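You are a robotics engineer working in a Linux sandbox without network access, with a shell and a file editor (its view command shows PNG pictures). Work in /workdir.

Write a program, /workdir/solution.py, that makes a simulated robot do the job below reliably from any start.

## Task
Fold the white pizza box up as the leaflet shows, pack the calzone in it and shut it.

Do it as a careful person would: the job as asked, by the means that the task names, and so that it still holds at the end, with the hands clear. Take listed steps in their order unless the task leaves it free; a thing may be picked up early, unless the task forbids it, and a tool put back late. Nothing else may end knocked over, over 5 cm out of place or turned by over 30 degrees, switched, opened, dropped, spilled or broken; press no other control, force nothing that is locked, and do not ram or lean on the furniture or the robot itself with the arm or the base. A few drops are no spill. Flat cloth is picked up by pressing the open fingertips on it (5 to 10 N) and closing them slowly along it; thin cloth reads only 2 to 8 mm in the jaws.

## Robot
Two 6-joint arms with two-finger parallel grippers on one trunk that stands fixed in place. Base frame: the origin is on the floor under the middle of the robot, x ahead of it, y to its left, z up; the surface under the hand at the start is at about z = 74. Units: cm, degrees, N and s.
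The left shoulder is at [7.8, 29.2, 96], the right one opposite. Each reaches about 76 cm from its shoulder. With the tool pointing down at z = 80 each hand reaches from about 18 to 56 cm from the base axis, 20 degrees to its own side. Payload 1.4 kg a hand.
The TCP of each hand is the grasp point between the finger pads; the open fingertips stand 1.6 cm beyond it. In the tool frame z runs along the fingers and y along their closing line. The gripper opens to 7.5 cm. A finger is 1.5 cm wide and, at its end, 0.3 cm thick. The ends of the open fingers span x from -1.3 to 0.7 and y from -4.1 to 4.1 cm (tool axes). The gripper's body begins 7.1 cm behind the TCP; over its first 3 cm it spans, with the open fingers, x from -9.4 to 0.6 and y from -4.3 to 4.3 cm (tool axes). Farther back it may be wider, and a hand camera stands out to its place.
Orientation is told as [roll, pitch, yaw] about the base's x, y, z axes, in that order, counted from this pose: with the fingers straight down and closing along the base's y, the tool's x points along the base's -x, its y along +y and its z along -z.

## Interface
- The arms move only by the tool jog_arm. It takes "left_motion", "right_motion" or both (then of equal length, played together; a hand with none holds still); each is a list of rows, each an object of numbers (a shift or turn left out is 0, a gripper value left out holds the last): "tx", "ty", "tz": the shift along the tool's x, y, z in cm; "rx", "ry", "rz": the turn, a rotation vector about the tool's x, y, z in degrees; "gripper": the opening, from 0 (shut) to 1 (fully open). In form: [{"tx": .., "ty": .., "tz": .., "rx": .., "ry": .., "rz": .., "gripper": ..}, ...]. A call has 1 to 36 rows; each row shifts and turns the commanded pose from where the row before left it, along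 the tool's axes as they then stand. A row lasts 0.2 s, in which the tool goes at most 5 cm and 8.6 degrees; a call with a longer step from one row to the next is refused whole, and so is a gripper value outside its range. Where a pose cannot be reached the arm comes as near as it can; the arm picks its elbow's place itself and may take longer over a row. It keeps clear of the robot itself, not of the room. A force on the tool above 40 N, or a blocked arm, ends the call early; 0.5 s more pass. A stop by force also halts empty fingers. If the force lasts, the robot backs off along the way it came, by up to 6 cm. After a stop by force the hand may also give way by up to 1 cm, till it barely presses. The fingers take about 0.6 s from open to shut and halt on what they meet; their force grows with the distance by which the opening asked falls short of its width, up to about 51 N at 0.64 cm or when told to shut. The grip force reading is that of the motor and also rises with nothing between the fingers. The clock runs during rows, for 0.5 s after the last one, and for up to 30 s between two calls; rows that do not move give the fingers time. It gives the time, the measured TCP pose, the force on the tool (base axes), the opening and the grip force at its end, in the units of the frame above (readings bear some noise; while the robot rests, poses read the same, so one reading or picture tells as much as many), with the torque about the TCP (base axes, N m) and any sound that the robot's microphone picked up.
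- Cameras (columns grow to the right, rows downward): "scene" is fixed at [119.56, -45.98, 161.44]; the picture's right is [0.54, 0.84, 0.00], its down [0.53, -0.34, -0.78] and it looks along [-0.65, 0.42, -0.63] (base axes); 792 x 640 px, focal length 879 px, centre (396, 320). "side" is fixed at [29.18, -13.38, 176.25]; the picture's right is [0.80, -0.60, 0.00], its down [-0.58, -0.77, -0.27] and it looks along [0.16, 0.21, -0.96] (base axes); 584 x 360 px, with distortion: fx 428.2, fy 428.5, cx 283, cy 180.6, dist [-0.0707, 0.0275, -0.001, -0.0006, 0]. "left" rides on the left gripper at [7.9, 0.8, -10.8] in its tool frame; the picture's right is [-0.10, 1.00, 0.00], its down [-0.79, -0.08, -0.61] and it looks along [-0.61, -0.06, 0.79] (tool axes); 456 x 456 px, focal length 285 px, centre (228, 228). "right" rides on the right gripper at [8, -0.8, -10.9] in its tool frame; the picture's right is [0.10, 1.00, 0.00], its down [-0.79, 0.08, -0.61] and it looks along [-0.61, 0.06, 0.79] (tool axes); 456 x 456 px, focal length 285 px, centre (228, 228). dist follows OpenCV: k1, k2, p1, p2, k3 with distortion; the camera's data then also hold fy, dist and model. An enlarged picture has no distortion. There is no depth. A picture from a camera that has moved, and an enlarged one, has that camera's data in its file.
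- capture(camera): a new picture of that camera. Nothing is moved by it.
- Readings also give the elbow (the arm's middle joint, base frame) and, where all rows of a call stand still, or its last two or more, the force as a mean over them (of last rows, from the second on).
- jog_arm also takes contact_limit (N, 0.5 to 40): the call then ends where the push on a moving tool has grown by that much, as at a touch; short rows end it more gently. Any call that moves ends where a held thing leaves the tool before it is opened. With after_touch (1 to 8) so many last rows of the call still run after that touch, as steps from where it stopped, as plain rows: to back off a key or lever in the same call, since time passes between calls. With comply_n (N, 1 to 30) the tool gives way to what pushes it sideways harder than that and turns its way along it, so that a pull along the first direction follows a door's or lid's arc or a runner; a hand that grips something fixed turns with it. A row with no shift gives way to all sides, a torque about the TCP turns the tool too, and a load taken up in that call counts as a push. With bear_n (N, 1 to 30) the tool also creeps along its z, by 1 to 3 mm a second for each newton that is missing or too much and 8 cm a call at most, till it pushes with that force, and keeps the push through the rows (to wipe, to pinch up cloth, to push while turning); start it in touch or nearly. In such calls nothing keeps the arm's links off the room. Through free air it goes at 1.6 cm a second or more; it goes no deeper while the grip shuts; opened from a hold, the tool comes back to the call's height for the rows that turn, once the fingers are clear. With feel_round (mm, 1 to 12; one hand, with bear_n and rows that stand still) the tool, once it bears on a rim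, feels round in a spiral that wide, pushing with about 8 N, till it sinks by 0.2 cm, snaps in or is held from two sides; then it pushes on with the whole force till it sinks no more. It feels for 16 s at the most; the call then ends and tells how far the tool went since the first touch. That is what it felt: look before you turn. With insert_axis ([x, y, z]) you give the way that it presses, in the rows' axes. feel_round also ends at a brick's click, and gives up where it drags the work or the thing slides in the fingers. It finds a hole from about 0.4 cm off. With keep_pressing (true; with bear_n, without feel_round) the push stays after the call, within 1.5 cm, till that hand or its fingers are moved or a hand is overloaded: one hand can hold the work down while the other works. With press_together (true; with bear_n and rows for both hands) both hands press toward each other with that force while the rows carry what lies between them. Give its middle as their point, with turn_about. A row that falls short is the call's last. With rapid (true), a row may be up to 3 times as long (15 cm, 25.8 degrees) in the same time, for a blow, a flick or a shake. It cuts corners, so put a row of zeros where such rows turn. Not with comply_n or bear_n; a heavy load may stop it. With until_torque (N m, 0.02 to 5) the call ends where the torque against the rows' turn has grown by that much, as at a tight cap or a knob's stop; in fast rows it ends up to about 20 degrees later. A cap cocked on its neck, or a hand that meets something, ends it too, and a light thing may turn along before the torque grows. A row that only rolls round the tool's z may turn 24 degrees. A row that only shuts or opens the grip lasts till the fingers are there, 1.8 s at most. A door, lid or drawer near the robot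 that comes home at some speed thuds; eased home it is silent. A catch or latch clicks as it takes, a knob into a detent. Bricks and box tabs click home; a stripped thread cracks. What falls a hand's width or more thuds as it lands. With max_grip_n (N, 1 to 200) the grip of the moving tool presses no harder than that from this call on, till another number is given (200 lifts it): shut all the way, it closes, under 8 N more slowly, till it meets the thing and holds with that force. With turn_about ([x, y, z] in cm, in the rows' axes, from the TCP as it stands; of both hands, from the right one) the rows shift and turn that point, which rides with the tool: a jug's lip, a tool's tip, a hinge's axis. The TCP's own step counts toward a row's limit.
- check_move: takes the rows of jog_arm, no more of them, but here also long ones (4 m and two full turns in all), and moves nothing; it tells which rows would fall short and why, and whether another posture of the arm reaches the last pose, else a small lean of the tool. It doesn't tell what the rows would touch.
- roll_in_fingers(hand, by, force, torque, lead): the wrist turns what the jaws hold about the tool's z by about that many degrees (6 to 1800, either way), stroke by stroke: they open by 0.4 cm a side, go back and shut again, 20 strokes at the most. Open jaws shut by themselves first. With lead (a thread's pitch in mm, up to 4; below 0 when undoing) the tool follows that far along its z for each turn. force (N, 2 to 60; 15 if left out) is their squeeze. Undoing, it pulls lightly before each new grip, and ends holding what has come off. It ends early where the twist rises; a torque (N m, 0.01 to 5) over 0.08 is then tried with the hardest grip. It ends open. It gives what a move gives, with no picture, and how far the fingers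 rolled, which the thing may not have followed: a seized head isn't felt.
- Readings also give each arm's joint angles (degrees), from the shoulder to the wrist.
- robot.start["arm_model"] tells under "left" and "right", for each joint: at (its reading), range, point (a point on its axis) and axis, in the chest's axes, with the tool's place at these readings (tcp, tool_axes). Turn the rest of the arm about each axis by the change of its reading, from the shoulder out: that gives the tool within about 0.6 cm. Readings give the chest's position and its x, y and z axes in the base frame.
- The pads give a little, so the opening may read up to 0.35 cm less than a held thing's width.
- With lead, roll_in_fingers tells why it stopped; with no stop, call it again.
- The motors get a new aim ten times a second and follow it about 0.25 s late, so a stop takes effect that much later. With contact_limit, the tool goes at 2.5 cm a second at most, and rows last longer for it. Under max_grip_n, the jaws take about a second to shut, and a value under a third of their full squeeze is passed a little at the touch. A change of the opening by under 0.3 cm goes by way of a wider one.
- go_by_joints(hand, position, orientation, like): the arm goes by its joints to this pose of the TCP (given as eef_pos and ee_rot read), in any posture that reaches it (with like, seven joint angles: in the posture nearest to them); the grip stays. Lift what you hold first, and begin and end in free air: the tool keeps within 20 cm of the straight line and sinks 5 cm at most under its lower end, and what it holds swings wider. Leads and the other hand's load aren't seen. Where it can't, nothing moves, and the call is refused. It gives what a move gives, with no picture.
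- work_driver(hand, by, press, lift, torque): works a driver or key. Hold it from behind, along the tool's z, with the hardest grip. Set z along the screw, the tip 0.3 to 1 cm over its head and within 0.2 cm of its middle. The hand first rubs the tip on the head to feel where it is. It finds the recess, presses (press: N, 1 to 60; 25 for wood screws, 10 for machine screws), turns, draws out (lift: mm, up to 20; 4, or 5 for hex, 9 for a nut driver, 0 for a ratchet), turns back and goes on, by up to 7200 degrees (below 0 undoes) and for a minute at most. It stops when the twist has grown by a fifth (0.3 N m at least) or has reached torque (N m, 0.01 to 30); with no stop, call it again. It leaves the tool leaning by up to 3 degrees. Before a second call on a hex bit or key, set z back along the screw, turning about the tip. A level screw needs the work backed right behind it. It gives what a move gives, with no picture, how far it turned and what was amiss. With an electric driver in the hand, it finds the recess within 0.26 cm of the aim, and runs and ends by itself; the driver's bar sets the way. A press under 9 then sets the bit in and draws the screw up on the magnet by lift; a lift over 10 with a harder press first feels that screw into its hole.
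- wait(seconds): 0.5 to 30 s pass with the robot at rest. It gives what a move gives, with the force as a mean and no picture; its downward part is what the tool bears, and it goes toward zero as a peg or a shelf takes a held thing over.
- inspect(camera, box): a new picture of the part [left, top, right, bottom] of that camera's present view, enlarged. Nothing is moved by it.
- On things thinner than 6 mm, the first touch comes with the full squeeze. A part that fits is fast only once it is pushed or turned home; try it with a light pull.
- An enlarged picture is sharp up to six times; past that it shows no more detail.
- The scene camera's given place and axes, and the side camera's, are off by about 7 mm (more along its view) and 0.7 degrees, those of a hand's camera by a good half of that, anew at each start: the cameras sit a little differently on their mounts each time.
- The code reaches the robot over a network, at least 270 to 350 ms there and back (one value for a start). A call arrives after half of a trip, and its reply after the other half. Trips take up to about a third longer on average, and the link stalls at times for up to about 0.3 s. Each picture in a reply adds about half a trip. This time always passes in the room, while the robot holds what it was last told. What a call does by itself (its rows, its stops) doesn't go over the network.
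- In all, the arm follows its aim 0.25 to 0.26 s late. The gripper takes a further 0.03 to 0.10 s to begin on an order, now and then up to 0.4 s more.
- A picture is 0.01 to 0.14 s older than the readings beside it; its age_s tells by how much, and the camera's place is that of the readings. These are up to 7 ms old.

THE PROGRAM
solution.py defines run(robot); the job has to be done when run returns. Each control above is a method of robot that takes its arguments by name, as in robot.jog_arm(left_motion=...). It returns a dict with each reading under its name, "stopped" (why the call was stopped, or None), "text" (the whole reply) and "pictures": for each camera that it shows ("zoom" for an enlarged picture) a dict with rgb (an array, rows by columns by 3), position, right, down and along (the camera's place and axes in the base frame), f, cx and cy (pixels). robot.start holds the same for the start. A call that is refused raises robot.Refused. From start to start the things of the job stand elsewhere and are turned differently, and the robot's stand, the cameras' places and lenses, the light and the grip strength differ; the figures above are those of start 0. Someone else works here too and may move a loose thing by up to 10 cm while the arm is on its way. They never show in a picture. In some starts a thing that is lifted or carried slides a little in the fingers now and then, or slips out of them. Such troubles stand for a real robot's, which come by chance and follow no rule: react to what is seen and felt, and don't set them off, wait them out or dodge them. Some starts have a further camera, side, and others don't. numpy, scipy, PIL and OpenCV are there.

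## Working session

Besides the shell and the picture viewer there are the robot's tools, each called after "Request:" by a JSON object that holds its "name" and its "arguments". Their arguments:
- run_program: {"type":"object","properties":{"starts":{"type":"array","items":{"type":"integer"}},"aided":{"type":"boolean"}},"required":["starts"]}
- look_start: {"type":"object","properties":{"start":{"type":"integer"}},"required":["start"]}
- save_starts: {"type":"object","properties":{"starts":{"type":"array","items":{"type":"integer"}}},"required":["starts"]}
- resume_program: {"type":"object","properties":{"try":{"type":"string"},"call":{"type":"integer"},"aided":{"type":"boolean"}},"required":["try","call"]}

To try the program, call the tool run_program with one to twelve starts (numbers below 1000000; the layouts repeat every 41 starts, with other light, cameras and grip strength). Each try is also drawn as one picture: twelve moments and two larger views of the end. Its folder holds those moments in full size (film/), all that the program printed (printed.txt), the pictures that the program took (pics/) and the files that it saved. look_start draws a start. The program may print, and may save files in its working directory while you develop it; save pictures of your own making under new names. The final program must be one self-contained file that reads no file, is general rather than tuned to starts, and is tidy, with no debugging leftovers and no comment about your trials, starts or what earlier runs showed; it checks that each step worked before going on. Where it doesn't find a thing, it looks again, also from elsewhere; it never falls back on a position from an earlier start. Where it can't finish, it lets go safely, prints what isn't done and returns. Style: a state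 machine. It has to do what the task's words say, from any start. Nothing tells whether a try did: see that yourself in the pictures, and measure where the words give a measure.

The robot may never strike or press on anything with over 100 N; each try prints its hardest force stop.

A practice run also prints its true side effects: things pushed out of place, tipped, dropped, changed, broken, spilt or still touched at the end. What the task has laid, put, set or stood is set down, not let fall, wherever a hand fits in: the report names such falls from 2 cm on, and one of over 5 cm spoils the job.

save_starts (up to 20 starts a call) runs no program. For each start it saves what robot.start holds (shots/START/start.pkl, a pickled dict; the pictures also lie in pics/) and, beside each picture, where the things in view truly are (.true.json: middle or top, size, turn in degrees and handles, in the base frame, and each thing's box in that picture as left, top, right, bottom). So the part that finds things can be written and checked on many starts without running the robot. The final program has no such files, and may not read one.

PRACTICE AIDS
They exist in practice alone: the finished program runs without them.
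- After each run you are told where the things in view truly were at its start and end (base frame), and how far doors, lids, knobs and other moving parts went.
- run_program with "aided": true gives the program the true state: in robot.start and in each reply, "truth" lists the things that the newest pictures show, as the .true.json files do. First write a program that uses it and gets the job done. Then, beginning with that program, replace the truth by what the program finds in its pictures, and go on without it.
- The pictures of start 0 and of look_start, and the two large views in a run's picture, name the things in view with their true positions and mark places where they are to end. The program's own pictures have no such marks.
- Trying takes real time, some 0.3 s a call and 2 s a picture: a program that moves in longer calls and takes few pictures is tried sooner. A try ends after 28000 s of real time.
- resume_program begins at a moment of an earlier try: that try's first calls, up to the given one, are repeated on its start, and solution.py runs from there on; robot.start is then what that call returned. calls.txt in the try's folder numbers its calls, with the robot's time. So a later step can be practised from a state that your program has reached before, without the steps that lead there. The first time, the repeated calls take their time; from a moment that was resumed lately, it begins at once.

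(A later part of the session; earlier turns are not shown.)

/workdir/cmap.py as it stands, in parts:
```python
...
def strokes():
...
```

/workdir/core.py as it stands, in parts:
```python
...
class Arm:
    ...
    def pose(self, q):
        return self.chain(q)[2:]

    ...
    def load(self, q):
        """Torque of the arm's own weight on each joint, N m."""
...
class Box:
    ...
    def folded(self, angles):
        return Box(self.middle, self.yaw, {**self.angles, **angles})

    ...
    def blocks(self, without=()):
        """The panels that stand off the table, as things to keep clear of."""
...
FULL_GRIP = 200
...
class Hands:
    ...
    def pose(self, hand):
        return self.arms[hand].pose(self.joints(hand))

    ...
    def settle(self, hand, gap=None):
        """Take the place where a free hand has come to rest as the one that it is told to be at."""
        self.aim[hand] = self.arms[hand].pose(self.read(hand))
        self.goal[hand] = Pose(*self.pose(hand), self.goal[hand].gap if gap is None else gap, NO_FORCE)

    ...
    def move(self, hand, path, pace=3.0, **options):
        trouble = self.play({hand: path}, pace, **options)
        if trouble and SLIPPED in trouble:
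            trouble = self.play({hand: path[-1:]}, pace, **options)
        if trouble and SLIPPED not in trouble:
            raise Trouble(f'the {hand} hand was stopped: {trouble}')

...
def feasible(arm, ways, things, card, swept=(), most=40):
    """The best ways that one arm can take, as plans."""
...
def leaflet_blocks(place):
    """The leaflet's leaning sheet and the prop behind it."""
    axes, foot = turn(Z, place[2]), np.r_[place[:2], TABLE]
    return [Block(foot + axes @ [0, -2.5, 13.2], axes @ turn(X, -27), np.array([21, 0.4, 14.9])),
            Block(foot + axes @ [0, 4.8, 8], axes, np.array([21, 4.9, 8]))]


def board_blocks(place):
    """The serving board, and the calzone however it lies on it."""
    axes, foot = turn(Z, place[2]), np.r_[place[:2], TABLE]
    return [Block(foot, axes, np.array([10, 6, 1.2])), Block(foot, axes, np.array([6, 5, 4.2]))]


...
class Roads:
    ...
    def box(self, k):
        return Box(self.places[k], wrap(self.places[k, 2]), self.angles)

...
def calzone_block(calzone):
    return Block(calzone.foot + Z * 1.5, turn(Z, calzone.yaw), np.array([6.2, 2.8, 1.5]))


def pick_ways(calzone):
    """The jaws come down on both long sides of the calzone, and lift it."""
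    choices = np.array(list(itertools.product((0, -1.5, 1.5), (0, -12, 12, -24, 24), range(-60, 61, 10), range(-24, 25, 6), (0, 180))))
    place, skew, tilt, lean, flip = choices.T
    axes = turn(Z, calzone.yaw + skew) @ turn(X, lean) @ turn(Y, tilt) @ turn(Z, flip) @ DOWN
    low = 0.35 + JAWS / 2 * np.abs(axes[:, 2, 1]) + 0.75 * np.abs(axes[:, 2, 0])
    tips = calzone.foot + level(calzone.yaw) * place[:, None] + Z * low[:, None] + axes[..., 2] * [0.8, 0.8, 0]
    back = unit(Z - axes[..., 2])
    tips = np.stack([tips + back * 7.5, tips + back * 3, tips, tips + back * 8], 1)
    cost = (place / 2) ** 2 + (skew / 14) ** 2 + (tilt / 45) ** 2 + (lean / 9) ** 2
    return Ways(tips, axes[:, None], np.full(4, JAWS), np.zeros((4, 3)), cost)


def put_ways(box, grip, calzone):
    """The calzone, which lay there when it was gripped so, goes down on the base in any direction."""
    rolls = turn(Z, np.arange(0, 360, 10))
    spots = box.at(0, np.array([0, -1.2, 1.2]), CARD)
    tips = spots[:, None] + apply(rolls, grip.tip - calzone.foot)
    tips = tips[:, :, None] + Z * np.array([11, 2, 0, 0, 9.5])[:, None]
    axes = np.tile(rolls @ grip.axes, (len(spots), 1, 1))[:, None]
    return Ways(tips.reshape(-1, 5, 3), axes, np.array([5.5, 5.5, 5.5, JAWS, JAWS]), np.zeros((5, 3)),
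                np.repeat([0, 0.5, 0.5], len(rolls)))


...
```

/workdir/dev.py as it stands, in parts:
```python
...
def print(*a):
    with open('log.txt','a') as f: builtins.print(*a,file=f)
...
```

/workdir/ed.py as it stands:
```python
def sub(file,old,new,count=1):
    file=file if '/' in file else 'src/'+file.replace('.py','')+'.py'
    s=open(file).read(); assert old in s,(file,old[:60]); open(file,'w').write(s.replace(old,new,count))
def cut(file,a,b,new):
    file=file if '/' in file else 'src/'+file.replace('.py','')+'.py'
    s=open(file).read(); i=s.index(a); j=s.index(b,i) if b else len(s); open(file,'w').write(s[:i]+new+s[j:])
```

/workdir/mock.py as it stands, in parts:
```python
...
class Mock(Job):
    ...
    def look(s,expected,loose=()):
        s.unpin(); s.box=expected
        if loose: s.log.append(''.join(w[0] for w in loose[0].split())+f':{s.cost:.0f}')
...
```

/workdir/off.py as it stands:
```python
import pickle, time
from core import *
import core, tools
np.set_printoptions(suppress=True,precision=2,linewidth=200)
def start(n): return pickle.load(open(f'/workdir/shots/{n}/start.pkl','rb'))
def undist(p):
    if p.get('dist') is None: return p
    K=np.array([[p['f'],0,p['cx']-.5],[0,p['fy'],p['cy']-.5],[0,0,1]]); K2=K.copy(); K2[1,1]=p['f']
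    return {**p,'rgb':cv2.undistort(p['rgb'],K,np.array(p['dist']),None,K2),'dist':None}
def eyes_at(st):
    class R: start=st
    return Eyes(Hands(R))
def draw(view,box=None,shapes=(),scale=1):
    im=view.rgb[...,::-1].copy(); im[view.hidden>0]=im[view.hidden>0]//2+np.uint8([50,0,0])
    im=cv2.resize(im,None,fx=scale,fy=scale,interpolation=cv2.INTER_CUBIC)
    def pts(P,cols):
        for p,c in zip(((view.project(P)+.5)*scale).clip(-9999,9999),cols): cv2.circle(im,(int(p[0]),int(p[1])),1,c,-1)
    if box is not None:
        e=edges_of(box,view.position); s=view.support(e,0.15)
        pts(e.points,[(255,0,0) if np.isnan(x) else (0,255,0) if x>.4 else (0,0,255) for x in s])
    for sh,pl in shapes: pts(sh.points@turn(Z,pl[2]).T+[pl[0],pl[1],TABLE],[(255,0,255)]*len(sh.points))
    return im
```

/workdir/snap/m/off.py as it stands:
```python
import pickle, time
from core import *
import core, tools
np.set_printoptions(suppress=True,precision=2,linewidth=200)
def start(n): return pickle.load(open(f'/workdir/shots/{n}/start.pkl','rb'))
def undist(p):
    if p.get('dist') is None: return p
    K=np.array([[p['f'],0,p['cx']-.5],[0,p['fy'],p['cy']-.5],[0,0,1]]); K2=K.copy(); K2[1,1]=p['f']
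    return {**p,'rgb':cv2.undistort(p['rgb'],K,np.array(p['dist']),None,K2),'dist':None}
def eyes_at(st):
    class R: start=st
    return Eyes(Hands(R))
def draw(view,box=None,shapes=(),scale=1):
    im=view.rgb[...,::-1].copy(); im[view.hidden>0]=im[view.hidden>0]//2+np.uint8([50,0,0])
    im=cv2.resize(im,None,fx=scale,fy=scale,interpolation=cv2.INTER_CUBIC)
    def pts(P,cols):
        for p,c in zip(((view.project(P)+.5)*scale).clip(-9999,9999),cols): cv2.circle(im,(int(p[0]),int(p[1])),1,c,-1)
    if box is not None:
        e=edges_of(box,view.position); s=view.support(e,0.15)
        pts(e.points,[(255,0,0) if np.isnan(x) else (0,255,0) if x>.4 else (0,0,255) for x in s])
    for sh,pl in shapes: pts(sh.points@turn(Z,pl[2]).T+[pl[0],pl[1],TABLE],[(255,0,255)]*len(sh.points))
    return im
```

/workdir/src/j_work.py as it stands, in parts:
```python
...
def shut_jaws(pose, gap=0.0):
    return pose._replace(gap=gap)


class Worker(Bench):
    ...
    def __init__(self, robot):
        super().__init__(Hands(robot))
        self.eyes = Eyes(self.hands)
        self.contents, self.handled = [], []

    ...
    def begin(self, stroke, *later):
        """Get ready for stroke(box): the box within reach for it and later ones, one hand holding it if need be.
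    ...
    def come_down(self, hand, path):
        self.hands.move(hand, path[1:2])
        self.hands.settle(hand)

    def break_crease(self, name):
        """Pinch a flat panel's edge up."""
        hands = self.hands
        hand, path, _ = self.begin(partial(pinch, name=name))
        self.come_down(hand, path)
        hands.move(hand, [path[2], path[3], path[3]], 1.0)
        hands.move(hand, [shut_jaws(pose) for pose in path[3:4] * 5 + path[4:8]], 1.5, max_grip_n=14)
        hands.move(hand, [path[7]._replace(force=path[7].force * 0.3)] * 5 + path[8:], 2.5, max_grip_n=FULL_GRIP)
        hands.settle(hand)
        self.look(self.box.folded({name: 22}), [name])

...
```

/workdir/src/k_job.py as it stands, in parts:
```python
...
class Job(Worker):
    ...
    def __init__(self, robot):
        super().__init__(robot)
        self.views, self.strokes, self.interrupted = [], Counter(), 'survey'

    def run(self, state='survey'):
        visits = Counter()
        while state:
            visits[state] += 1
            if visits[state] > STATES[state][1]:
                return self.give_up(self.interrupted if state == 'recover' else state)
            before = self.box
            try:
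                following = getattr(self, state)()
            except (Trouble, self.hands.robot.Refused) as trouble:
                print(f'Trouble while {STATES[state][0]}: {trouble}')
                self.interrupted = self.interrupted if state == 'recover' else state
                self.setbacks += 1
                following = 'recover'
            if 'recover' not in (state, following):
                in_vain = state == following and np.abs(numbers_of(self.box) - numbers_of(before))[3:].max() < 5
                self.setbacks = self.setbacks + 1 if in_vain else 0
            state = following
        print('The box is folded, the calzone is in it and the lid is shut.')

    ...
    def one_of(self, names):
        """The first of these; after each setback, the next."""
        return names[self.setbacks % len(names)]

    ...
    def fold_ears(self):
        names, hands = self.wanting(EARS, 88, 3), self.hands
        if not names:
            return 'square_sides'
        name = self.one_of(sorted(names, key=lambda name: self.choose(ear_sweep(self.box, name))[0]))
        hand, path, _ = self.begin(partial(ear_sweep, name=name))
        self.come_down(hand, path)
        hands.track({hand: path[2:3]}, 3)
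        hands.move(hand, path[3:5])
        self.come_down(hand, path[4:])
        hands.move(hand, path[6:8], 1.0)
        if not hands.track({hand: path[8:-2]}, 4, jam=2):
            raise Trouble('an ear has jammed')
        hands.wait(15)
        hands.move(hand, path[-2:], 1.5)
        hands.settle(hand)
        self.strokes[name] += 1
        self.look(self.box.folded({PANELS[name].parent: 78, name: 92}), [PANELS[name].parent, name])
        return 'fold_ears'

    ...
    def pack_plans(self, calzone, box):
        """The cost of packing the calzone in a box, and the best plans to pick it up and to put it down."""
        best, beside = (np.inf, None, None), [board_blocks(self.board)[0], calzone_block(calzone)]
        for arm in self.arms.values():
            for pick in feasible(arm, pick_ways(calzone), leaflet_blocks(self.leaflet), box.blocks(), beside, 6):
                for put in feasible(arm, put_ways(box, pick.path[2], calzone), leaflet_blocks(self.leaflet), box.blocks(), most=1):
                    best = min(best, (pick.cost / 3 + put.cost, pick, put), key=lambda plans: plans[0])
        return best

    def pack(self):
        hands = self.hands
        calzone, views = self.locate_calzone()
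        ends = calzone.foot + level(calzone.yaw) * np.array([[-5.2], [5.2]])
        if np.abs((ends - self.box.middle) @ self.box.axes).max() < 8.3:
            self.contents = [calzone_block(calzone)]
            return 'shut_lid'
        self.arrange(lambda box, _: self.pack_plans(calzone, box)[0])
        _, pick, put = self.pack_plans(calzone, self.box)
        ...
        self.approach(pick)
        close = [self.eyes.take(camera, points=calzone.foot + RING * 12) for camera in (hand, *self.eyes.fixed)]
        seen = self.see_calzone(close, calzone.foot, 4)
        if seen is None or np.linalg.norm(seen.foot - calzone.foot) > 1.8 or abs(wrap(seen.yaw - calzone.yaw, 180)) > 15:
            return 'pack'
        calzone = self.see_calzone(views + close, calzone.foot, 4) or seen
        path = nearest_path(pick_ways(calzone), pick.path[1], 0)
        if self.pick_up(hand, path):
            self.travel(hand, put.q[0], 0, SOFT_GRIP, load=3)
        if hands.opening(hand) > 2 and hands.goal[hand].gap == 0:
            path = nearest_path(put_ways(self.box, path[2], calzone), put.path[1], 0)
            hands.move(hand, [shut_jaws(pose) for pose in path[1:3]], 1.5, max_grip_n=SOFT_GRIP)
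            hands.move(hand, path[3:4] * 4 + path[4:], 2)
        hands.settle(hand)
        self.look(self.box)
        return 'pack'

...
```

Request:
{"name": "resume_program", "arguments": {"try": "095_start262", "call": 41, "aided": true}}

```text
start 262: the program ran to its end; ended at 212 s after 42 calls; force stops 0; side effects: none; picture: runs/102_start262/film.png
truly, at the start (base frame, cm): white pizza box middle [35.1, 16.4, 74.1], turned -17.0 degrees; calzone middle [54.6, -19.5, 76.7], turned 132.0 degrees; white pizza box inside top [35.2, 16.6, 74.3], turned -17.0 degrees; white pizza box back wall middle [38.6, 27.7, 74.1], turned to -0.0 degrees (shut 90.0, open 0.0); white pizza box left side middle [24.3, 19.8, 74.1], turned to 0.0 degrees (shut 90.0, open 0.0); white pizza box left back ear middle [27.8, 31.0, 74.1], turned to 0.0 degrees (shut 90.0, open 0.0); white pizza box right side middle [45.9, 13.1, 74.1], turned to 0.0 degrees (shut 90.0, open 0.0); white pizza box front wall middle [31.6, 5.1, 74.1], turned to -0.0 degrees (shut 90.0, open 0.0); white pizza box right back ear middle [49.4, 24.3, 74.1], turned to 0.0 degrees (shut 90.0, open 0.0); white pizza box left front ear middle [20.8, 8.5, 74.1], turned to -0.0 degrees (shut 90.0, open 0.0); white pizza box wall top middle [30.7, 2.3, 74.1], turned to -0.0 degrees (shut 90.0, open 0.0); white pizza box lid middle [42.0, 38.5, 74.1], turned to 0.0 degrees (shut 90.0, open 0.0); white pizza box left lid wing middle [32.2, 41.9, 74.1], turned to 0.0 degrees (shut 90.0, open 0.0); white pizza box right front ear middle [42.4, 1.8, 74.1], turned to -0.0 degrees (shut 90.0, open 0.0); white pizza box inner wall middle [29.8, -0.5, 74.1], turned to -0.0 degrees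 (shut 90.0, open 0.0); white pizza box right lid wing middle [51.9, 35.8, 74.1], turned to 0.0 degrees (shut 90.0, open 0.0)
truly, at the end (base frame, cm): white pizza box middle [34.6, 16.5, 74.2], turned -17.0 degrees; calzone middle [54.6, -19.5, 76.7], turned 132.0 degrees; white pizza box inside top [34.6, 16.7, 74.3], turned -17.0 degrees; white pizza box left lid wing middle [31.8, 42.0, 74.2], turned to 0.3 degrees (shut 90.0, open 0.0); white pizza box right side middle [45.4, 13.2, 74.2], turned to 0.0 degrees (shut 90.0, open 0.0); white pizza box right front ear middle [41.8, 1.9, 74.2], turned to 0.3 degrees (shut 90.0, open 0.0); white pizza box lid middle [41.5, 38.6, 74.1], turned to 0.1 degrees (shut 90.0, open 0.0); white pizza box left back ear middle [27.3, 31.1, 74.2], turned to 0.1 degrees (shut 90.0, open 0.0); white pizza box lid flap middle [44.7, 48.9, 74.7], turned to 13.6 degrees (shut 90.0, open 0.0); white pizza box front wall middle [31.0, 5.2, 74.2], turned to 0.0 degrees (shut 90.0, open 0.0); white pizza box right back ear middle [48.9, 24.4, 74.2], turned to -0.0 degrees (shut 90.0, open 0.0); white pizza box back wall middle [38.1, 27.8, 74.2], turned to -0.1 degrees (shut 90.0, open 0.0); white pizza box wall top middle [30.1, 2.4, 74.2], turned to 1.2 degrees (shut 90.0, open 0.0); white pizza box inner wall middle [29.3, -0.4, 74.2], turned to -0.9 degrees (shut 90.0, open 0.0); pizza box leaflet middle [68.9, 15.8, 87.3], turned -98.0 degrees; white pizza box right lid wing middle [51.4, 35.9, 74.2], turned to 0.3 degrees (shut 90.0, open 0.0)
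truly, parts that move: white pizza box back wall turns from 90 (shut) to 0 (open) degrees: -0 at the start, -0.1 to -0 on the way, -0.1 at the end; white pizza box left side turns from 90 (shut) to 0 (open) degrees: 0 at the start, 0 to 0 on the way, 0 at the end; white pizza box left back ear turns from 90 (shut) to 0 (open) degrees: 0 at the start, 0 to 0.1 on the way, 0.1 at the end; white pizza box right side turns from 90 (shut) to 0 (open) degrees: 0 at the start, 0 to 0.1 on the way, 0 at the end; white pizza box front wall turns from 90 (shut) to 0 (open) degrees: -0 at the start, -0.1 to -0 on the way, 0 at the end; white pizza box right back ear turns from 90 (shut) to 0 (open) degrees: 0 at the start, 0 to 0 on the way, -0 at the end; white pizza box left front ear turns from 90 (shut) to 0 (open) degrees: -0 at the start, -0 to 0.5 on the way, 0.5 at the end; white pizza box wall top turns from 90 (shut) to 0 (open) degrees: -0 at the start, -0 to 1.2 on the way, 1.2 at the end
```

```bash
cd /workdir; for d in $(ls -d runs/* | tail -2); do echo $d; grep -E 'RES|Trace|Error|!!' $d/log.txt | cut -c1-120 | tr '\n' '|'; echo; done
```

```text
runs/101_start262
RES pace=3,first=14,grip=20,press=24,wait=1|RES 6.36|RES inner wall w2.55 g0 a6|RES 6.19|RES right side w2.18 g0 a0|RES 6.44|RES lid flap w3.54 g0 a15|RES 6.32|RES left lid wing w2.98 g0 a16|
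runs/102_start262
RES pace=3,grip=17,press=25,wait=3|RES inner wall w3.88 g0 a0|RES right side w2.50 g0 a0|RES lid flap w2.30 g0 a14|RES left lid wing w3.94 g0 a0|
```

```bash
cd /workdir && cat > /tmp/p.py <<'EOF'
from ed import *
sub('k_job',"self.setbacks = self.setbacks + 1 if in_vain else 0","self.setbacks = self.setbacks + 0.35 if in_vain else 0")
sub('k_job',"return names[self.setbacks % len(names)]","return names[int(self.setbacks) % len(names)]")
sub('k_job',"self.views, self.strokes, self.interrupted = [], Counter(), 'survey'","self.views, self.interrupted = [], 'survey'")
sub('j_work',"self.contents, self.handled = [], []","self.contents, self.handled, self.strokes = [], [], Counter()")
cut('j_work','''        """Pinch a flat panel's edge up."""''',"        hands.settle(hand)\n        self.look(self.box.folded({name: 22})",'''        """Pinch a flat panel's edge up; the jaws squeeze only once the inner finger bears all the load."""
        hands, firmness = self.hands, 1 + 0.15 * (self.strokes['pinch', name] % 3)
        hand, path, _ = self.begin(partial(pinch, name=name))
        path = [pose._replace(force=pose.force * firmness) for pose in path]
        self.strokes['pinch', name] += 1
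        self.come_down(hand, path)
        hands.move(hand, [path[2], path[3], path[3]], 1.0)
        hands.move(hand, [shut_jaws(pose, 6.2) for pose in path[3:4] * 3 + path[4:5]], max_grip_n=14)
        hands.move(hand, [shut_jaws(pose) for pose in path[4:8]], max_grip_n=15.5 * firmness)
        hands.move(hand, [path[7]._replace(force=path[7].force * 0.3)] * 5 + path[8:], 2.5, max_grip_n=FULL_GRIP)
''')
cut('k_job',"        best, beside = (np.inf, None, None)","    def pack(self)",'''        best, beside = (np.inf, None, None), [board_blocks(self.board)[0], calzone_block(calzone)]
        things = leaflet_blocks(self.leaflet)
        picks = [pick for arm in self.arms.values() for pick in feasible(arm, pick_ways(calzone), things, box.blocks(), beside, 6)]
        for pick in picks:
            worse = pick.cost - min(other.cost for other in picks)
            for put in feasible(pick.arm, put_ways(box, pick.path[2], calzone), things, box.blocks(), most=1):
                best = min(best, (2 * worse + put.cost, pick, put), key=lambda plans: plans[0])
        return best

''')
sub('k_job',"SOFT_GRIP, load=3)","SOFT_GRIP, load=5)")
sub('g_folds',"tips + back * 8], 1)","tips + back * 8 + Z * 3], 1)")
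sub('g_folds',"cost = (place / 2) ** 2 + (skew","cost = (place / 1.2) ** 2 + (skew")
sub('g_folds',"np.array([11, 2, 0, 0, 9.5])","np.array([13.5, 2, 0, 0, 9.5])")
EOF
cat ed.py; PYTHONPATH=. python3 /tmp/p.py; sed -n '/def break_crease/,/def sweep/p' src/j_work.py; sed -n '/def pack_plans/,/def pack(/p' src/k_job.py; python3 mk.py; cat mock.py whatif.py
```

```text
def sub(file,old,new,count=1):
    file=file if '/' in file else 'src/'+file.replace('.py','')+'.py'
    s=open(file).read(); assert old in s,(file,old[:60]); open(file,'w').write(s.replace(old,new,count))
def cut(file,a,b,new):
    file=file if '/' in file else 'src/'+file.replace('.py','')+'.py'
    s=open(file).read(); i=s.index(a); j=s.index(b,i) if b else len(s); open(file,'w').write(s[:i]+new+s[j:])
    def break_crease(self, name):
        """Pinch a flat panel's edge up; the jaws squeeze only once the inner finger bears all the load."""
        hands, firmness = self.hands, 1 + 0.15 * (self.strokes['pinch', name] % 3)
        hand, path, _ = self.begin(partial(pinch, name=name))
        path = [pose._replace(force=pose.force * firmness) for pose in path]
        self.strokes['pinch', name] += 1
        self.come_down(hand, path)
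        hands.move(hand, [path[2], path[3], path[3]], 1.0)
        hands.move(hand, [shut_jaws(pose, 6.2) for pose in path[3:4] * 3 + path[4:5]], max_grip_n=14)
        hands.move(hand, [shut_jaws(pose) for pose in path[4:8]], max_grip_n=15.5 * firmness)
        hands.move(hand, [path[7]._replace(force=path[7].force * 0.3)] * 5 + path[8:], 2.5, max_grip_n=FULL_GRIP)
        hands.settle(hand)
        self.look(self.box.folded({name: 22}), [name])

    def sweep(self, stroke, name, hold, rest):
    def pack_plans(self, calzone, box):
        """The cost of packing the calzone in a box, and the best plans to pick it up and to put it down."""
        best, beside = (np.inf, None, None), [board_blocks(self.board)[0], calzone_block(calzone)]
        things = leaflet_blocks(self.leaflet)
        picks = [pick for arm in self.arms.values() for pick in feasible(arm, pick_ways(calzone), things, box.blocks(), beside, 6)]
        for pick in picks:
            worse = pick.cost - min(other.cost for other in picks)
            for put in feasible(pick.arm, put_ways(box, pick.path[2], calzone), things, box.blocks(), most=1):
                best = min(best, (2 * worse + put.cost, pick, put), key=lambda plans: plans[0])
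        return best

    def pack(self):
"""Planning-only run of the whole job on the saved layouts."""
from off import *
import sys, builtins, types
LAY=pickle.load(open('layouts.pkl','rb'))
class Fake:
    class Refused(Exception): pass
    def __init__(s,n):
        s.start=start(n); s.r={k:v for k,v in s.start.items() if k.endswith(('angles','width'))}; s.arms={h:Arm(s.start,h) for h in HANDS}; s.t=0; s.calls=0; s.hold=False
    def wait(s,seconds): s.t+=seconds; return {**s.r,'text':'','stopped':None}
    def jog_arm(s,**k):
        text=''
        for h,a in s.arms.items():
            rows=k.get(h+'_motion')
            if not rows: continue
            tip,R=a.pose(a.angles(s.r[h+'_joint angles'])); p=tcp(tip,R)
            for r in rows:
                assert np.linalg.norm([r['tx'],r['ty'],r['tz']])<=5 and np.linalg.norm([r['rx'],r['ry'],r['rz']])<=8.6
                p=p+R@[r['tx'],r['ty'],r['tz']]; R=R@from_vector([r['rx'],r['ry'],r['rz']])
            q,room=a.solve(p+TIP*R[:,2],R); full=np.zeros(7); full[JOINTS]=MIDDLE+a.signs*(q-MIDDLE)
            s.r[h+'_joint angles']=full; s.r[h+'_grip_width']=max(rows[-1]['gripper']*JAWS,5*(k.get('max_grip_n')==5)); n=len(rows)
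            if k.get('max_grip_n')==4: text='heard: click, click'
            if k.get('max_grip_n') in (25,200) and rows[-1]['gripper']==0 and s.hold: s.r[h+'_grip_width']=1.0
            s.hold=k.get('max_grip_n')==25 or (s.hold and k.get('max_grip_n')==200 and rows[-1]['gripper']==0)
            if k.get('max_grip_n')==25: s.r[h+'_grip_width']=max(s.r[h+'_grip_width'],1.0)
        s.t+=n*.2+.9; s.calls+=1
        return {**s.r,'text':text,'stopped':None}
class Mock(Job):
    def __init__(s,n):
        super().__init__(Fake(n)); lf,bd,ed,bx,cz=LAY[n]; s.log=[]
        s.leaflet=lf; s.board=np.r_[cz[:2],cz[2]]; s.edge=(ed[0],10.5 if n==19 else ed[1]+1); s.box=Box(bx,bx[2]); s.cz=Lie(np.r_[cz[:2],TABLE+BOARD],cz[2]); s.t0=time.process_time()
        s.eyes.take=lambda *a,**k:None; s.eyes.relax([])
        for h in HANDS: s.travel(h,mirrored(LOOKOUTS[0],h),0)
    def look(s,expected,loose=()):
        s.unpin(); s.box=expected
        if loose: s.log.append(''.join(w[0] for w in loose[0].split())+f':{s.cost:.0f}')
    def choose(s,k):
        r=super().choose(k); s.cost=r[0]; return r
    def aim(s,plan,ways): return nearest_path(ways(s.box),plan.path[1],0)
    def better_place(s,rate):
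        t=time.process_time(); r=super().better_place(rate); t=time.process_time()-t
        if r: d=numbers_of(r)[:3]; s.log.append(f"[{d[0]:.0f},{d[1]:.0f},{d[2]:.0f} {t:.0f}s]")
        elif t>2: s.log.append(f'[stay {t:.0f}s]')
        return r
    def carry(s,p): s.log.append('C'+p[0].hand[0]); super().carry(p)
    def slide(s,p): s.log.append('S'); super().slide(p)
    def locate_calzone(s): return s.cz,[]
    def see_calzone(s,*a): return s.cz
    def pick_up(s,*a):
        r=super().pick_up(*a); s.cz=Lie(s.box.at(0,0,CARD),0); s.log.append('pick'); return r
    def recover(s):
        s.fails=getattr(s,'fails',0)+1
        if s.fails>4: raise KeyboardInterrupt
        return super().recover()
if __name__=='__main__':
  for n in map(int,sys.argv[1:]):
    m=Mock(n); core.print=lambda x:m.log.append('<'+x.replace('Trouble while ','')+'>')
    try: m.run('crease_front')
    except KeyboardInterrupt: pass
    print(n,f'cpu {time.process_time()-m.t0:.0f} sim {m.hands.robot.t:.0f} calls {m.hands.robot.calls}',' '.join(m.log).replace('The box is folded, the calzone is in it and the lid is shut.','DONE'),flush=True)
"""Planning-only continuation from a state of a real run."""
from mock import *
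from replay import records
import traceback, glob
class W(Mock):
    def __init__(s,folder,call):
        f=Fake(0); f.start=pickle.load(open(folder+'/start.pkl','rb')); f.arms={h:Arm(f.start,h) for h in HANDS}
        f.r=[r for r in records(folder+'/views.pkl') if r.get('call',0)<=call and r['taken']][-1]['taken'][-1]['reply']
        Job.__init__(s,f); s.hands.reply=dict(f.r); r=[r for r in records(folder+'/state.pkl') if r['call']==call][0]
        for k in ('box','leaflet','board','edge','strokes','contents'): setattr(s,k,r[k])
        s.eyes.errors=r['errors']; s.eyes.relax([]); s.hands.aim=r['aim']; s.hands.goal=r['goal']; s.state=r['state']; s.log=[]; s.eyes.take=lambda *a:None
        s.cz=Lie(np.r_[s.board[:2],TABLE+BOARD],s.board[2])
    def recover(s): raise KeyboardInterrupt
    def travel(s,hand,end,gap,grip=FULL_GRIP,polite=True):
        try: super().travel(hand,end,gap,grip,polite)
        except Trouble:
            h=s.hands; arm=s.arms[hand]; o=h.shells(OTHER[hand])
            builtins.print([f.name for f in traceback.extract_stack()][-5:],hand,'pin',s.pin and s.pin.hand,'box',numbers_of(s.box)[:3],'other',h.joints(OTHER[hand]).round())
            for q in (h.joints(hand),end):
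                sh=arm.shells(q,gap); b=sh[0]
                builtins.print('  ',q.round(),arm.pose(q)[0].round(),'things %.1f card %.1f trunk %.1f arms %.1f all %.1f'%((block_gap(b,s.things)-1-RADII).min(),(block_gap(b,s.box.blocks())-RADII).min(),trunk_gap(sh[1]),arm_gap(sh,o)-ARM_ROOM,clearance(b,s.things,s.box.blocks())))
            raise
if __name__=='__main__':
    m=W(glob.glob('runs/'+sys.argv[1])[0],int(sys.argv[2])); core.print=lambda x:m.log.append('<'+x.replace('Trouble while ','')+'>')
    try: m.run(m.state)
    except KeyboardInterrupt: pass
    builtins.print(' '.join(m.log))
```

```bash
cd /workdir && cat top.py | head -30; python3 top.py 3 10 14; (python3 mock.py 0 1 2 4 5 6 7 8 9 11 12 13 14 > mockA.txt 2>&1 &) ; python3 -c "
import pickle,numpy as np
L=pickle.load(open('layouts.pkl','rb'))
for n in sorted(L) if isinstance(L,dict) else range(len(L)):
    lf,bd,ed,bx,cz=L[n]; print(n,np.round(bx),np.round(cz),np.round(lf),round(np.linalg.norm(np.array(bx[:2])-cz[:2])))
"
```

```text
from mock import *
def draw(b,boxes,title='',S=4):
    im=np.full((110*S,130*S,3),255,np.uint8)
    px=lambda p:np.int32(np.round(np.stack([(70-p[...,1])*S,(95-p[...,0])*S],-1)))
    def blk(k,c):
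        pts=np.array([k.middle+k.axes@(k.half*s) for s in itertools.product((-1,1),repeat=3)]); cv2.polylines(im,[cv2.convexHull(px(pts))],True,c,1)
    for k in b.things: blk(k,(0,0,200))
    blk(BEAM,(150,150,150)); cv2.circle(im,tuple(map(int,px(np.zeros(3)))),int(COLUMN*S),(0,0,0),1)
    n=b.edge[0]; t=np.cross(Z,n); cv2.polylines(im,[px(np.array([n*b.edge[1]+t*150,n*b.edge[1]-t*150]))],False,(0,130,0),1)
    for y in(30,-30): cv2.circle(im,tuple(map(int,px(np.array([6,y,0])))),3,(0,0,0),-1); cv2.circle(im,tuple(map(int,px(np.array([6,y,0])))),49*S,(220,220,220),1)
    for box,c in zip(boxes,[(200,0,0),(0,150,200),(200,0,200),(0,180,0)]):
        for name in NAMES: cv2.polylines(im,[px(box.outline(name))],True,c,1)
    cv2.putText(im,title,(5,15),0,.5,(0,0,0),1); return im
if __name__=='__main__':
    ims=[]
    for n in map(int,sys.argv[1:]):
        m=Mock(n); ims.append(draw(m,[m.box],str(n)))
    while len(ims)%3: ims.append(ims[0]*0)
    cv2.imwrite('v/top.png',np.vstack([np.hstack(ims[k:k+3]) for k in range(0,len(ims),3)]))
0 [35. 15. 70.] [ 59.  -9. -80.] [ 57.  37. -54.] 34
1 [47. 19. 75.] [ 69.  -7. 170.] [ 64.  45. -46.] 35
2 [38.  5. 16.] [ 70. -14. -47.] [ 60.  33. -53.] 38
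3 [32. 12. 38.] [ 53. -13. 169.] [ 45.  38. -61.] 33
4 [ 49.  17. -13.] [  54.  -17. -132.] [ 88.  29. -97.] 34
5 [29.  7. 46.] [ 67. -18.  19.] [ 58.  24. -43.] 45
6 [43. 13. 75.] [ 60. -13.  24.] [ 61.  38. -53.] 31
7 [40. 10. 66.] [ 59. -17.  -6.] [ 51.  43. -32.] 33
8 [32.  8. 24.] [  61.  -10. -115.] [ 40.  47. -27.] 34
9 [51. 18. 15.] [ 60. -15. 172.] [  85.   21. -104.] 34
10 [27. 20. 74.] [  47.   -1. -128.] [ 48.  42. -44.] 30
11 [ 49.  19. -17.] [ 60. -19.  72.] [ 84.  26. -90.] 39
12 [34.  8. 21.] [ 60.  -5. -93.] [ 55.  38. -48.] 30
13 [25. 16. 38.] [ 62.  -6. 107.] [ 55.  46. -36.] 43
14 [39.  1. 45.] [ 70. -17.  92.] [ 61.  37. -58.] 36
15 [46. 19.  2.] [  53.  -20. -129.] [ 80.  21. -90.] 39
16 [ 35.  16. -17.] [ 55. -20. 132.] [ 68.  15. -98.] 41
17 [27. 15. 61.] [ 54.  -8. -40.] [ 49.  41. -37.] 36
18 [ 49.  18. -30.] [ 48. -22. 129.] [ 86.  12. -87.] 41
19 [39.  8. 21.] [ 58. -18.  77.] [ 62.  29. -56.] 32
20 [30. 27. 56.] [ 61.   8. 164.] [ 46.  55. -27.] 36
21 [45.  6. 65.] [ 67. -18. 153.] [ 73.  27. -61.] 33
22 [38.  3. 48.] [  63.  -18. -144.] [ 52.  41. -44.] 32
23 [32.  8. 21.] [ 58. -12. 161.] [ 63.  31. -44.] 33
24 [39. 13. 17.] [ 68. -21. 134.] [ 65.  34. -39.] 45
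25 [36. 17. 37.] [ 62.  -5. 174.] [ 60.  48. -49.] 34
26 [31. 16. 39.] [ 57. -13. -12.] [ 54.  36. -49.] 39
27 [30. 21. 81.] [53. -9. 26.] [ 59.  35. -41.] 38
28 [36. 14. 75.] [ 68.   9. -39.] [ 51.  48. -32.] 32
29 [34.  6. 49.] [  62.  -11. -137.] [ 65.  27. -58.] 33
```

View /workdir/v/top.png

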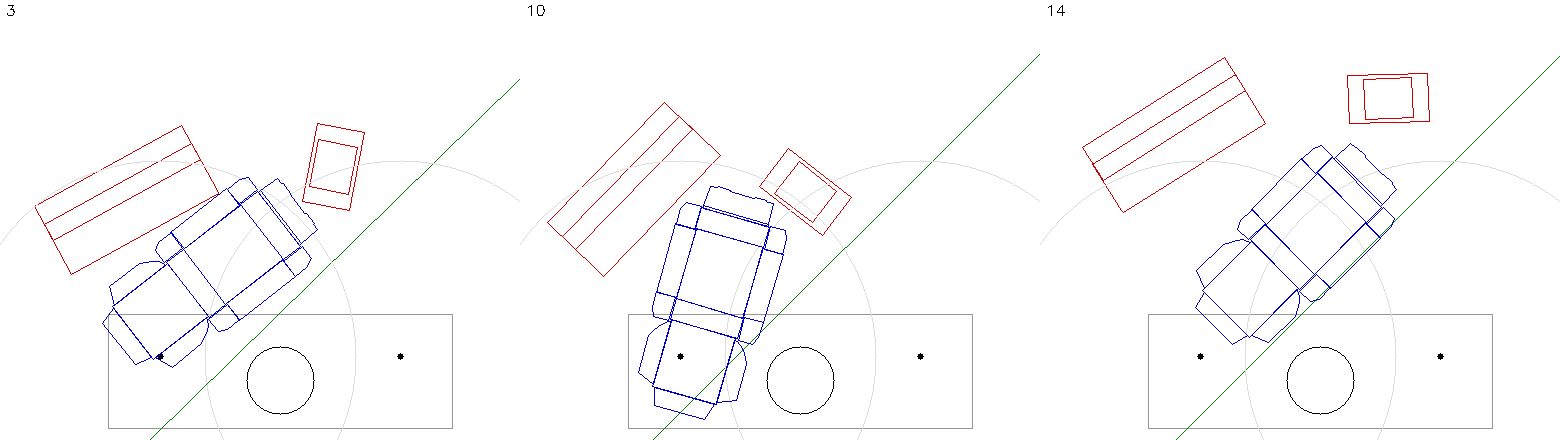

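```bash
cd /workdir && sed -n '/^def find_leaflet/,$p' src/h_see.py; sed -n 1,81p src/a_base.py | grep -E '^def |^class |^[A-Z]+ =' | tr '\n' ';'; sed -n '60,134p' src/c_box.py | grep -E 'def '; cat mockA.txt | cut -c1-420
```

```text
TABLE = 74.0;HANDS = ('left', 'right');OTHER = {'left': 'right', 'right': 'left'};class Trouble(Exception):;def unit(v):;def sin(degrees):;def cos(degrees):;def bearing(v):;def level(degrees):;def wrap(degrees, period=360):;def turn(axis, degrees):;def from_vector(degrees):;def to_vector(matrix):;def apply(matrix, v):;def inverse(matrix):;def tool(along, closing):;    def __init__(self, middle, yaw, angles=None):
    def folded(self, angles):
    def slope(self):
    def bend(self):
    def latched(self):
    def settled(self):
    def rim(self):
    def at(self, u, v, height=0.0):
    def frame(self, name):
    def crease(self, name):
    def outline(self, name):
    def blocks(self, without=()):
def front_folded(box, wall, bend):
0 cpu 20 sim 990 calls 407 [29,15,58 0s] S iw:1 ls:2 ls:1 rs:0 rs:1 ls:2 rs:6 rs:8 [39,-9,-2 2s] Cl Cr ls:3 ls:0 rs:0 fw:1 lf:0 lf:1 llw:2 [35,-7,-18 3s] Cr llw:3 [37,-5,22 0s] Cr rlw:0 rlw:3 bw:0 pick bw:3 bw:3 <DONE>
1 cpu 27 sim 1064 calls 449 [33,7,51 1s] S iw:1 [39,13,51 0s] S ls:0 ls:1 rs:0 rs:1 rs:2 ls:2 [35,19,83 3s] Cl rs:2 [47,11,91 3s] Cl ls:2 ls:0 rs:0 [35,11,-169 6s] Cl Cl fw:1 [33,25,-149 1s] Cl lf:1 lf:1 llw:5 llw:2 rlw:1 rlw:1 bw:1 pick bw:3 bw:3 <DONE>
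```

```bash
cd /workdir && grep -n 'def ' src/h_see.py src/i_eyes.py | cut -c1-110 | tr '\n' ';'; echo; grep -h -A32 '^def find_board' src/*.py; grep -h -A40 '^def best_place\|^def match' src/h_see.py src/i_eyes.py | head -60
```

```text
src/h_see.py:17:def dot(a, b):;src/h_see.py:21:def rim_of(corners, spacing):;src/h_see.py:33:def fences():;src/h_see.py:46:def within(points):;src/h_see.py:51:def blank_edges():;src/h_see.py:65:def frames_of(box):;src/h_see.py:69:def edges_of(box, eye, names=NAMES):;src/h_see.py:98:    def __init__(self, camera, picture, read=None):;src/h_see.py:106:    def project(self, points):;src/h_see.py:110:    def hide(self, points):;src/h_see.py:116:    def hide_balls(self, middles, radii):;src/h_see.py:121:    def hide_blocks(self, blocks):;src/h_see.py:126:    def without(self, outlines, blocks=()):;src/h_see.py:135:    def channel(self, weights=None, blur=0.7):;src/h_see.py:143:    def blue(self):;src/h_see.py:147:    def sample(image, pixels):;src/h_see.py:153:    def drops(self, edges, reach):;src/h_see.py:165:    def support(self, edges, reach):;src/h_see.py:171:    def match(self, box, reach, names=NAMES):;src/h_see.py:193:def hunt(views, images, shape, middle, spans, finest=0.5, closest=0.6):;src/h_see.py:215:def contrast(views, images, shape, places, apart):;src/h_see.py:227:def silhouettes(solid, place, views):;src/h_see.py:238:def shape_of(box, names=NAMES):;src/i_eyes.py:19:def spins(axes, points):;src/i_eyes.py:24:def freedoms(axes, point):;src/i_eyes.py:29:def numbers_of(box):;src/i_eyes.py:33:def box_from(numbers):;src/i_eyes.py:37:def firm_of(loose):;src/i_eyes.py:45:    def __init__(self, hands):;src/i_eyes.py:55:    def mounted(self, hand, tip, axes):;src/i_eyes.py:60:    def place(self, view):;src/i_eyes.py:76:    def take(self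, camera, blocks=(), points=None):;src/i_eyes.py:91:    def view_of(self, camera, picture, blocks):;src/i_eyes.py:109:    def solve(self, views, box, expected, doubt, scale, learn=False):;src/i_eyes.py:149:    def agreement(self, views, box, names=NAMES):;src/i_eyes.py:160:    def refine(self, views, box, expected, doubt, reaches, names=NAMES, learn=False):;src/i_eyes.py:168:    def scan(views, box, name, expected, unknown=()):;src/i_eyes.py:181:        def merit(trial):;src/i_eyes.py:190:    def borne_out(self, views, box, name):;src/i_eyes.py:195:    def locate(self, views, expected, loose=(), start=None, shift=0.6):;src/i_eyes.py:226:    def search(self, views, expected, loose):;src/i_eyes.py:238:    def align(self, views, new, box):;src/i_eyes.py:251:    def shows(self, view, box):;src/i_eyes.py:255:    def find_blank(self, views):;src/i_eyes.py:269:    def relax(self, views):;src/i_eyes.py:278:def find_leaflet(views):;src/i_eyes.py:283:def find_board(views, near=(58, -5), span=30):;src/i_eyes.py:288:def find_calzone(views, near, span):;src/i_eyes.py:293:def fit_calzone(views, place, height):;src/i_eyes.py:303:def find_edge(views, box, facing):;
def find_board(views, near=(58, -5), span=30):
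    place, score = hunt(views, [view.channel(DARK, 1.5) for view in views], BOARD_SHAPE, np.r_[near[:2], 0], (span, span, 90))
    return place if score > 0.2 else None


def find_calzone(views, near, span):
    place, score = hunt(views, [view.channel(ORANGE, 1.0) for view in views], CALZONE_SHAPE, np.r_[near[:2], 0], (span, span, 90))
    return place if score > 0.25 else None


def fit_calzone(views, place, height):
    """The place at which the calzone, lying this far above the table, best fits the views, and how well."""
    images, fits = [view.channel(ORANGE, 1.0) for view in views], []
    for found in (place, place + [0, 0, 180]):
        for _ in range(2):
            found, score = hunt(views, images, silhouettes(CALZONE_SOLID + Z * height, found, views), found, (0.9, 0.9, 7), 0.12, 0.35)
        fits.append((found, score))
    return max(fits, key=lambda fit: fit[1])


def find_edge(views, box, facing):
    """The table's near edge, which runs roughly across this bearing: the way in from it, and its distance from the base.

    Laid on the table's plane, all pictures have a step there, with calm wood on one side and a jumble on the other.
    """
    grid = box.middle + np.moveaxis(np.mgrid[-46:8:0.25, -50:50:0.5, :1], 0, -1)[:, :, 0] @ turn(Z, facing).T
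    colours = np.array([[view.sample(view.channel(colour, 1.0), view.project(grid)) for colour in (X, Z)] for view in views])
    steps = np.minimum(np.linalg.norm(colours[:, :, 2:] - colours[:, :, :-2], axis=1), 0.3)
    counts = np.isfinite(steps).sum(0)
    steps, points = (np.nansum(steps, 0) / (counts + 1))[counts > 1], grid[1:-1][counts > 1]
    best = (0.04, None)
    for inward in level(facing + np.arange(-27, 27, 0.5)):
        lines = np.int32(np.round((points @ inward + 150) / 0.25))
```

```bash
cd /workdir && sed -n '186,226p' src/h_see.py; sed -n '1,17p' src/i_eyes.py; grep -n 'BOARD_SHAPE =' -A4 src/*.py | head; grep -h '^ *crease_front box' runs/095_start*/log.txt | sed -e 's/.*board//' -e 's/edge.*//' | tr '\n' ' '
```

```text
        flat = apply(inverse(axes[edges.panels]), edges.points - shifts[edges.panels])
        self.matches = edges.panels[found], flat[found], planes[found] @ self.axes, edges.weights[found]


WHITE, DARK, ORANGE = (-1, 0, 1), (-0.8, 0, 0), (0.8, 0, -0.6)


def hunt(views, images, shape, middle, spans, finest=0.5, closest=0.6):
    """The place (x, y, yaw) near middle at which the images are highest inside a shape and lowest round it.

    The shape is the same for all views, or holds one outline for each.
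    """
    radius = np.linalg.norm(shape.points[..., :2], axis=-1).max()
    step = np.array([3.6, 3.6, min(np.degrees(3.6 / radius) * 1.5, 15)])
    step /= 4 if max(spans[:2]) < 2 else 1
    counts = np.ceil(np.divide(spans, step)).astype(int)
    places = middle + np.stack(np.meshgrid(*(np.arange(-n, n + 1) for n in counts)), -1).reshape(-1, 3) * step
    around = np.array(list(itertools.product(*((-1, 0, 1) if span else (0,) for span in spans))))
    while True:
        apart = max(step[0] * 0.8, closest)
        scores = np.concatenate([contrast(views, images, shape, places[k:k + 1000], apart)
                                 for k in range(0, len(places), 1000)])
        order = np.argsort(-scores)
        if step[0] <= finest:
            return places[order[0]], scores[order[0]]
        step /= 2
        places = np.unique((places[order[:int(20 * step[0]) + 2], None] + around * step).reshape(-1, 3).round(3), axis=0)


def contrast(views, images, shape, places, apart):
    """From 0 to 1, how well a shape at each of these places stands out in the images that show it."""
    outlines = shape.points[..., None, None, :, :] + shape.outs[..., None, None, :, :] * np.array([-apart, apart])[:, None, None]
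    outlines = np.float32(outlines @ inverse(turn(Z, places[:, 2]))[:, None] + (places * [1, 1, 0] + Z * TABLE)[:, None, None])
    total, count = 0, 0
    for view, image, points in zip(views, images, np.broadcast_to(outlines, (len(views), *outlines.shape[-4:]))):
        inner, outer = np.moveaxis(view.sample(image, view.project(points)), 1, 0)
        total = total + np.nan_to_num(np.clip((inner - outer) / 0.35, -1, 1))
        count = count + np.isfinite(inner - outer)
    return (total / (count + 0.3)).mean(-1)




# ---------------------------------------------------------------- fitting the box and the cameras to the pictures

# How far off things may be: a camera's mount (degrees and cm), an arm's stand and its joints, and a single picture.
FIXED_DOUBT = np.repeat([0.7, 0.9], 3)
HAND_DOUBT = np.array([0.3, 0.3, 0.5, 0.35, 0.25, 0.45, 0.12, 0.3, 0.2, 0.12, 0.15, 0.08, 0.15, 0.25, 0.15, 2.5, 1.6, 2.3])
HAND_SLACK, FIXED_SLACK = np.repeat([0.3, 0.1], 3), np.repeat([0.1, 0.07], 3)
# What of a hand covers its own camera's picture, and which of an arm's balls make up one solid part.
PALM_ROW = 0.7
FINGER_CORNERS = np.array([(0.9, -0.25, 0.3), (0.9, 0.6, 0.3), (0.9, 2.5, -7.0), (0.9, 2.5, -9), (-0.9, -0.25, 0.3),
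                           (-7, -0.25, -7.5)])
ARM_PARTS = [np.r_[:5], np.r_[5:10], np.r_[10:15], np.r_[14:16, 19:22], np.r_[16:19], np.r_[21:27], np.r_[27:32]]
TOGETHER = {'front wall': ['front wall', 'inner wall'], 'back wall': ['back wall', 'lid']}
# A fit of the box: the panels that the pictures leave in doubt, and the share of its edges that they show.
Fit = namedtuple('Fit', 'box unsure share')

src/h_see.py:245:BOARD_SHAPE = rim_of(np.array([(10, -6, 0), (10, 6, 0), (-10, 6, 0), (-10, -6, 0)]) + Z * BOARD, 1.5)
src/h_see.py-246-LEAFLET_SHAPE = rim_of([(-21, -9.65, 0), (21, -9.65, 0), (21, 3.85, 26.5), (-21, 3.85, 26.5)], 3)
src/h_see.py-247-CALZONE_SHAPE = rim_of(level(np.arange(0, 360, 20)) * [6.2, 2.75, 0] + Z * 2.4, 0.9)
src/h_see.py-248-# The calzone is a half moon: a dome with a blunt side and a round one.
src/h_see.py-249-CALZONE_SOLID = np.array([(6.2 * cos(a) * cos(b), ((4.0 * sin(a) if a < 180 else -1.5 * abs(sin(a)) ** 0.7) - 1.4) * cos(b),
 [ 67.9   -6.35 -11.25]   [ 69.7  -12.65 -46.88]   [ 58.45 -14.9   -3.75]   [ 59.8  -14.45  -9.38]   [46.75 -1.4  52.5 ]   [ 58.9  -18.95  71.25]   [ 60.25  -6.35 -73.12]   [ 69.25 -16.7   90.  ]   [ 53.95 -18.5  -48.75]   [ 57.1  -17.15  76.88]   [ 65.65 -16.7  -26.25]   [ 56.2  -13.1  -11.25]  
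```

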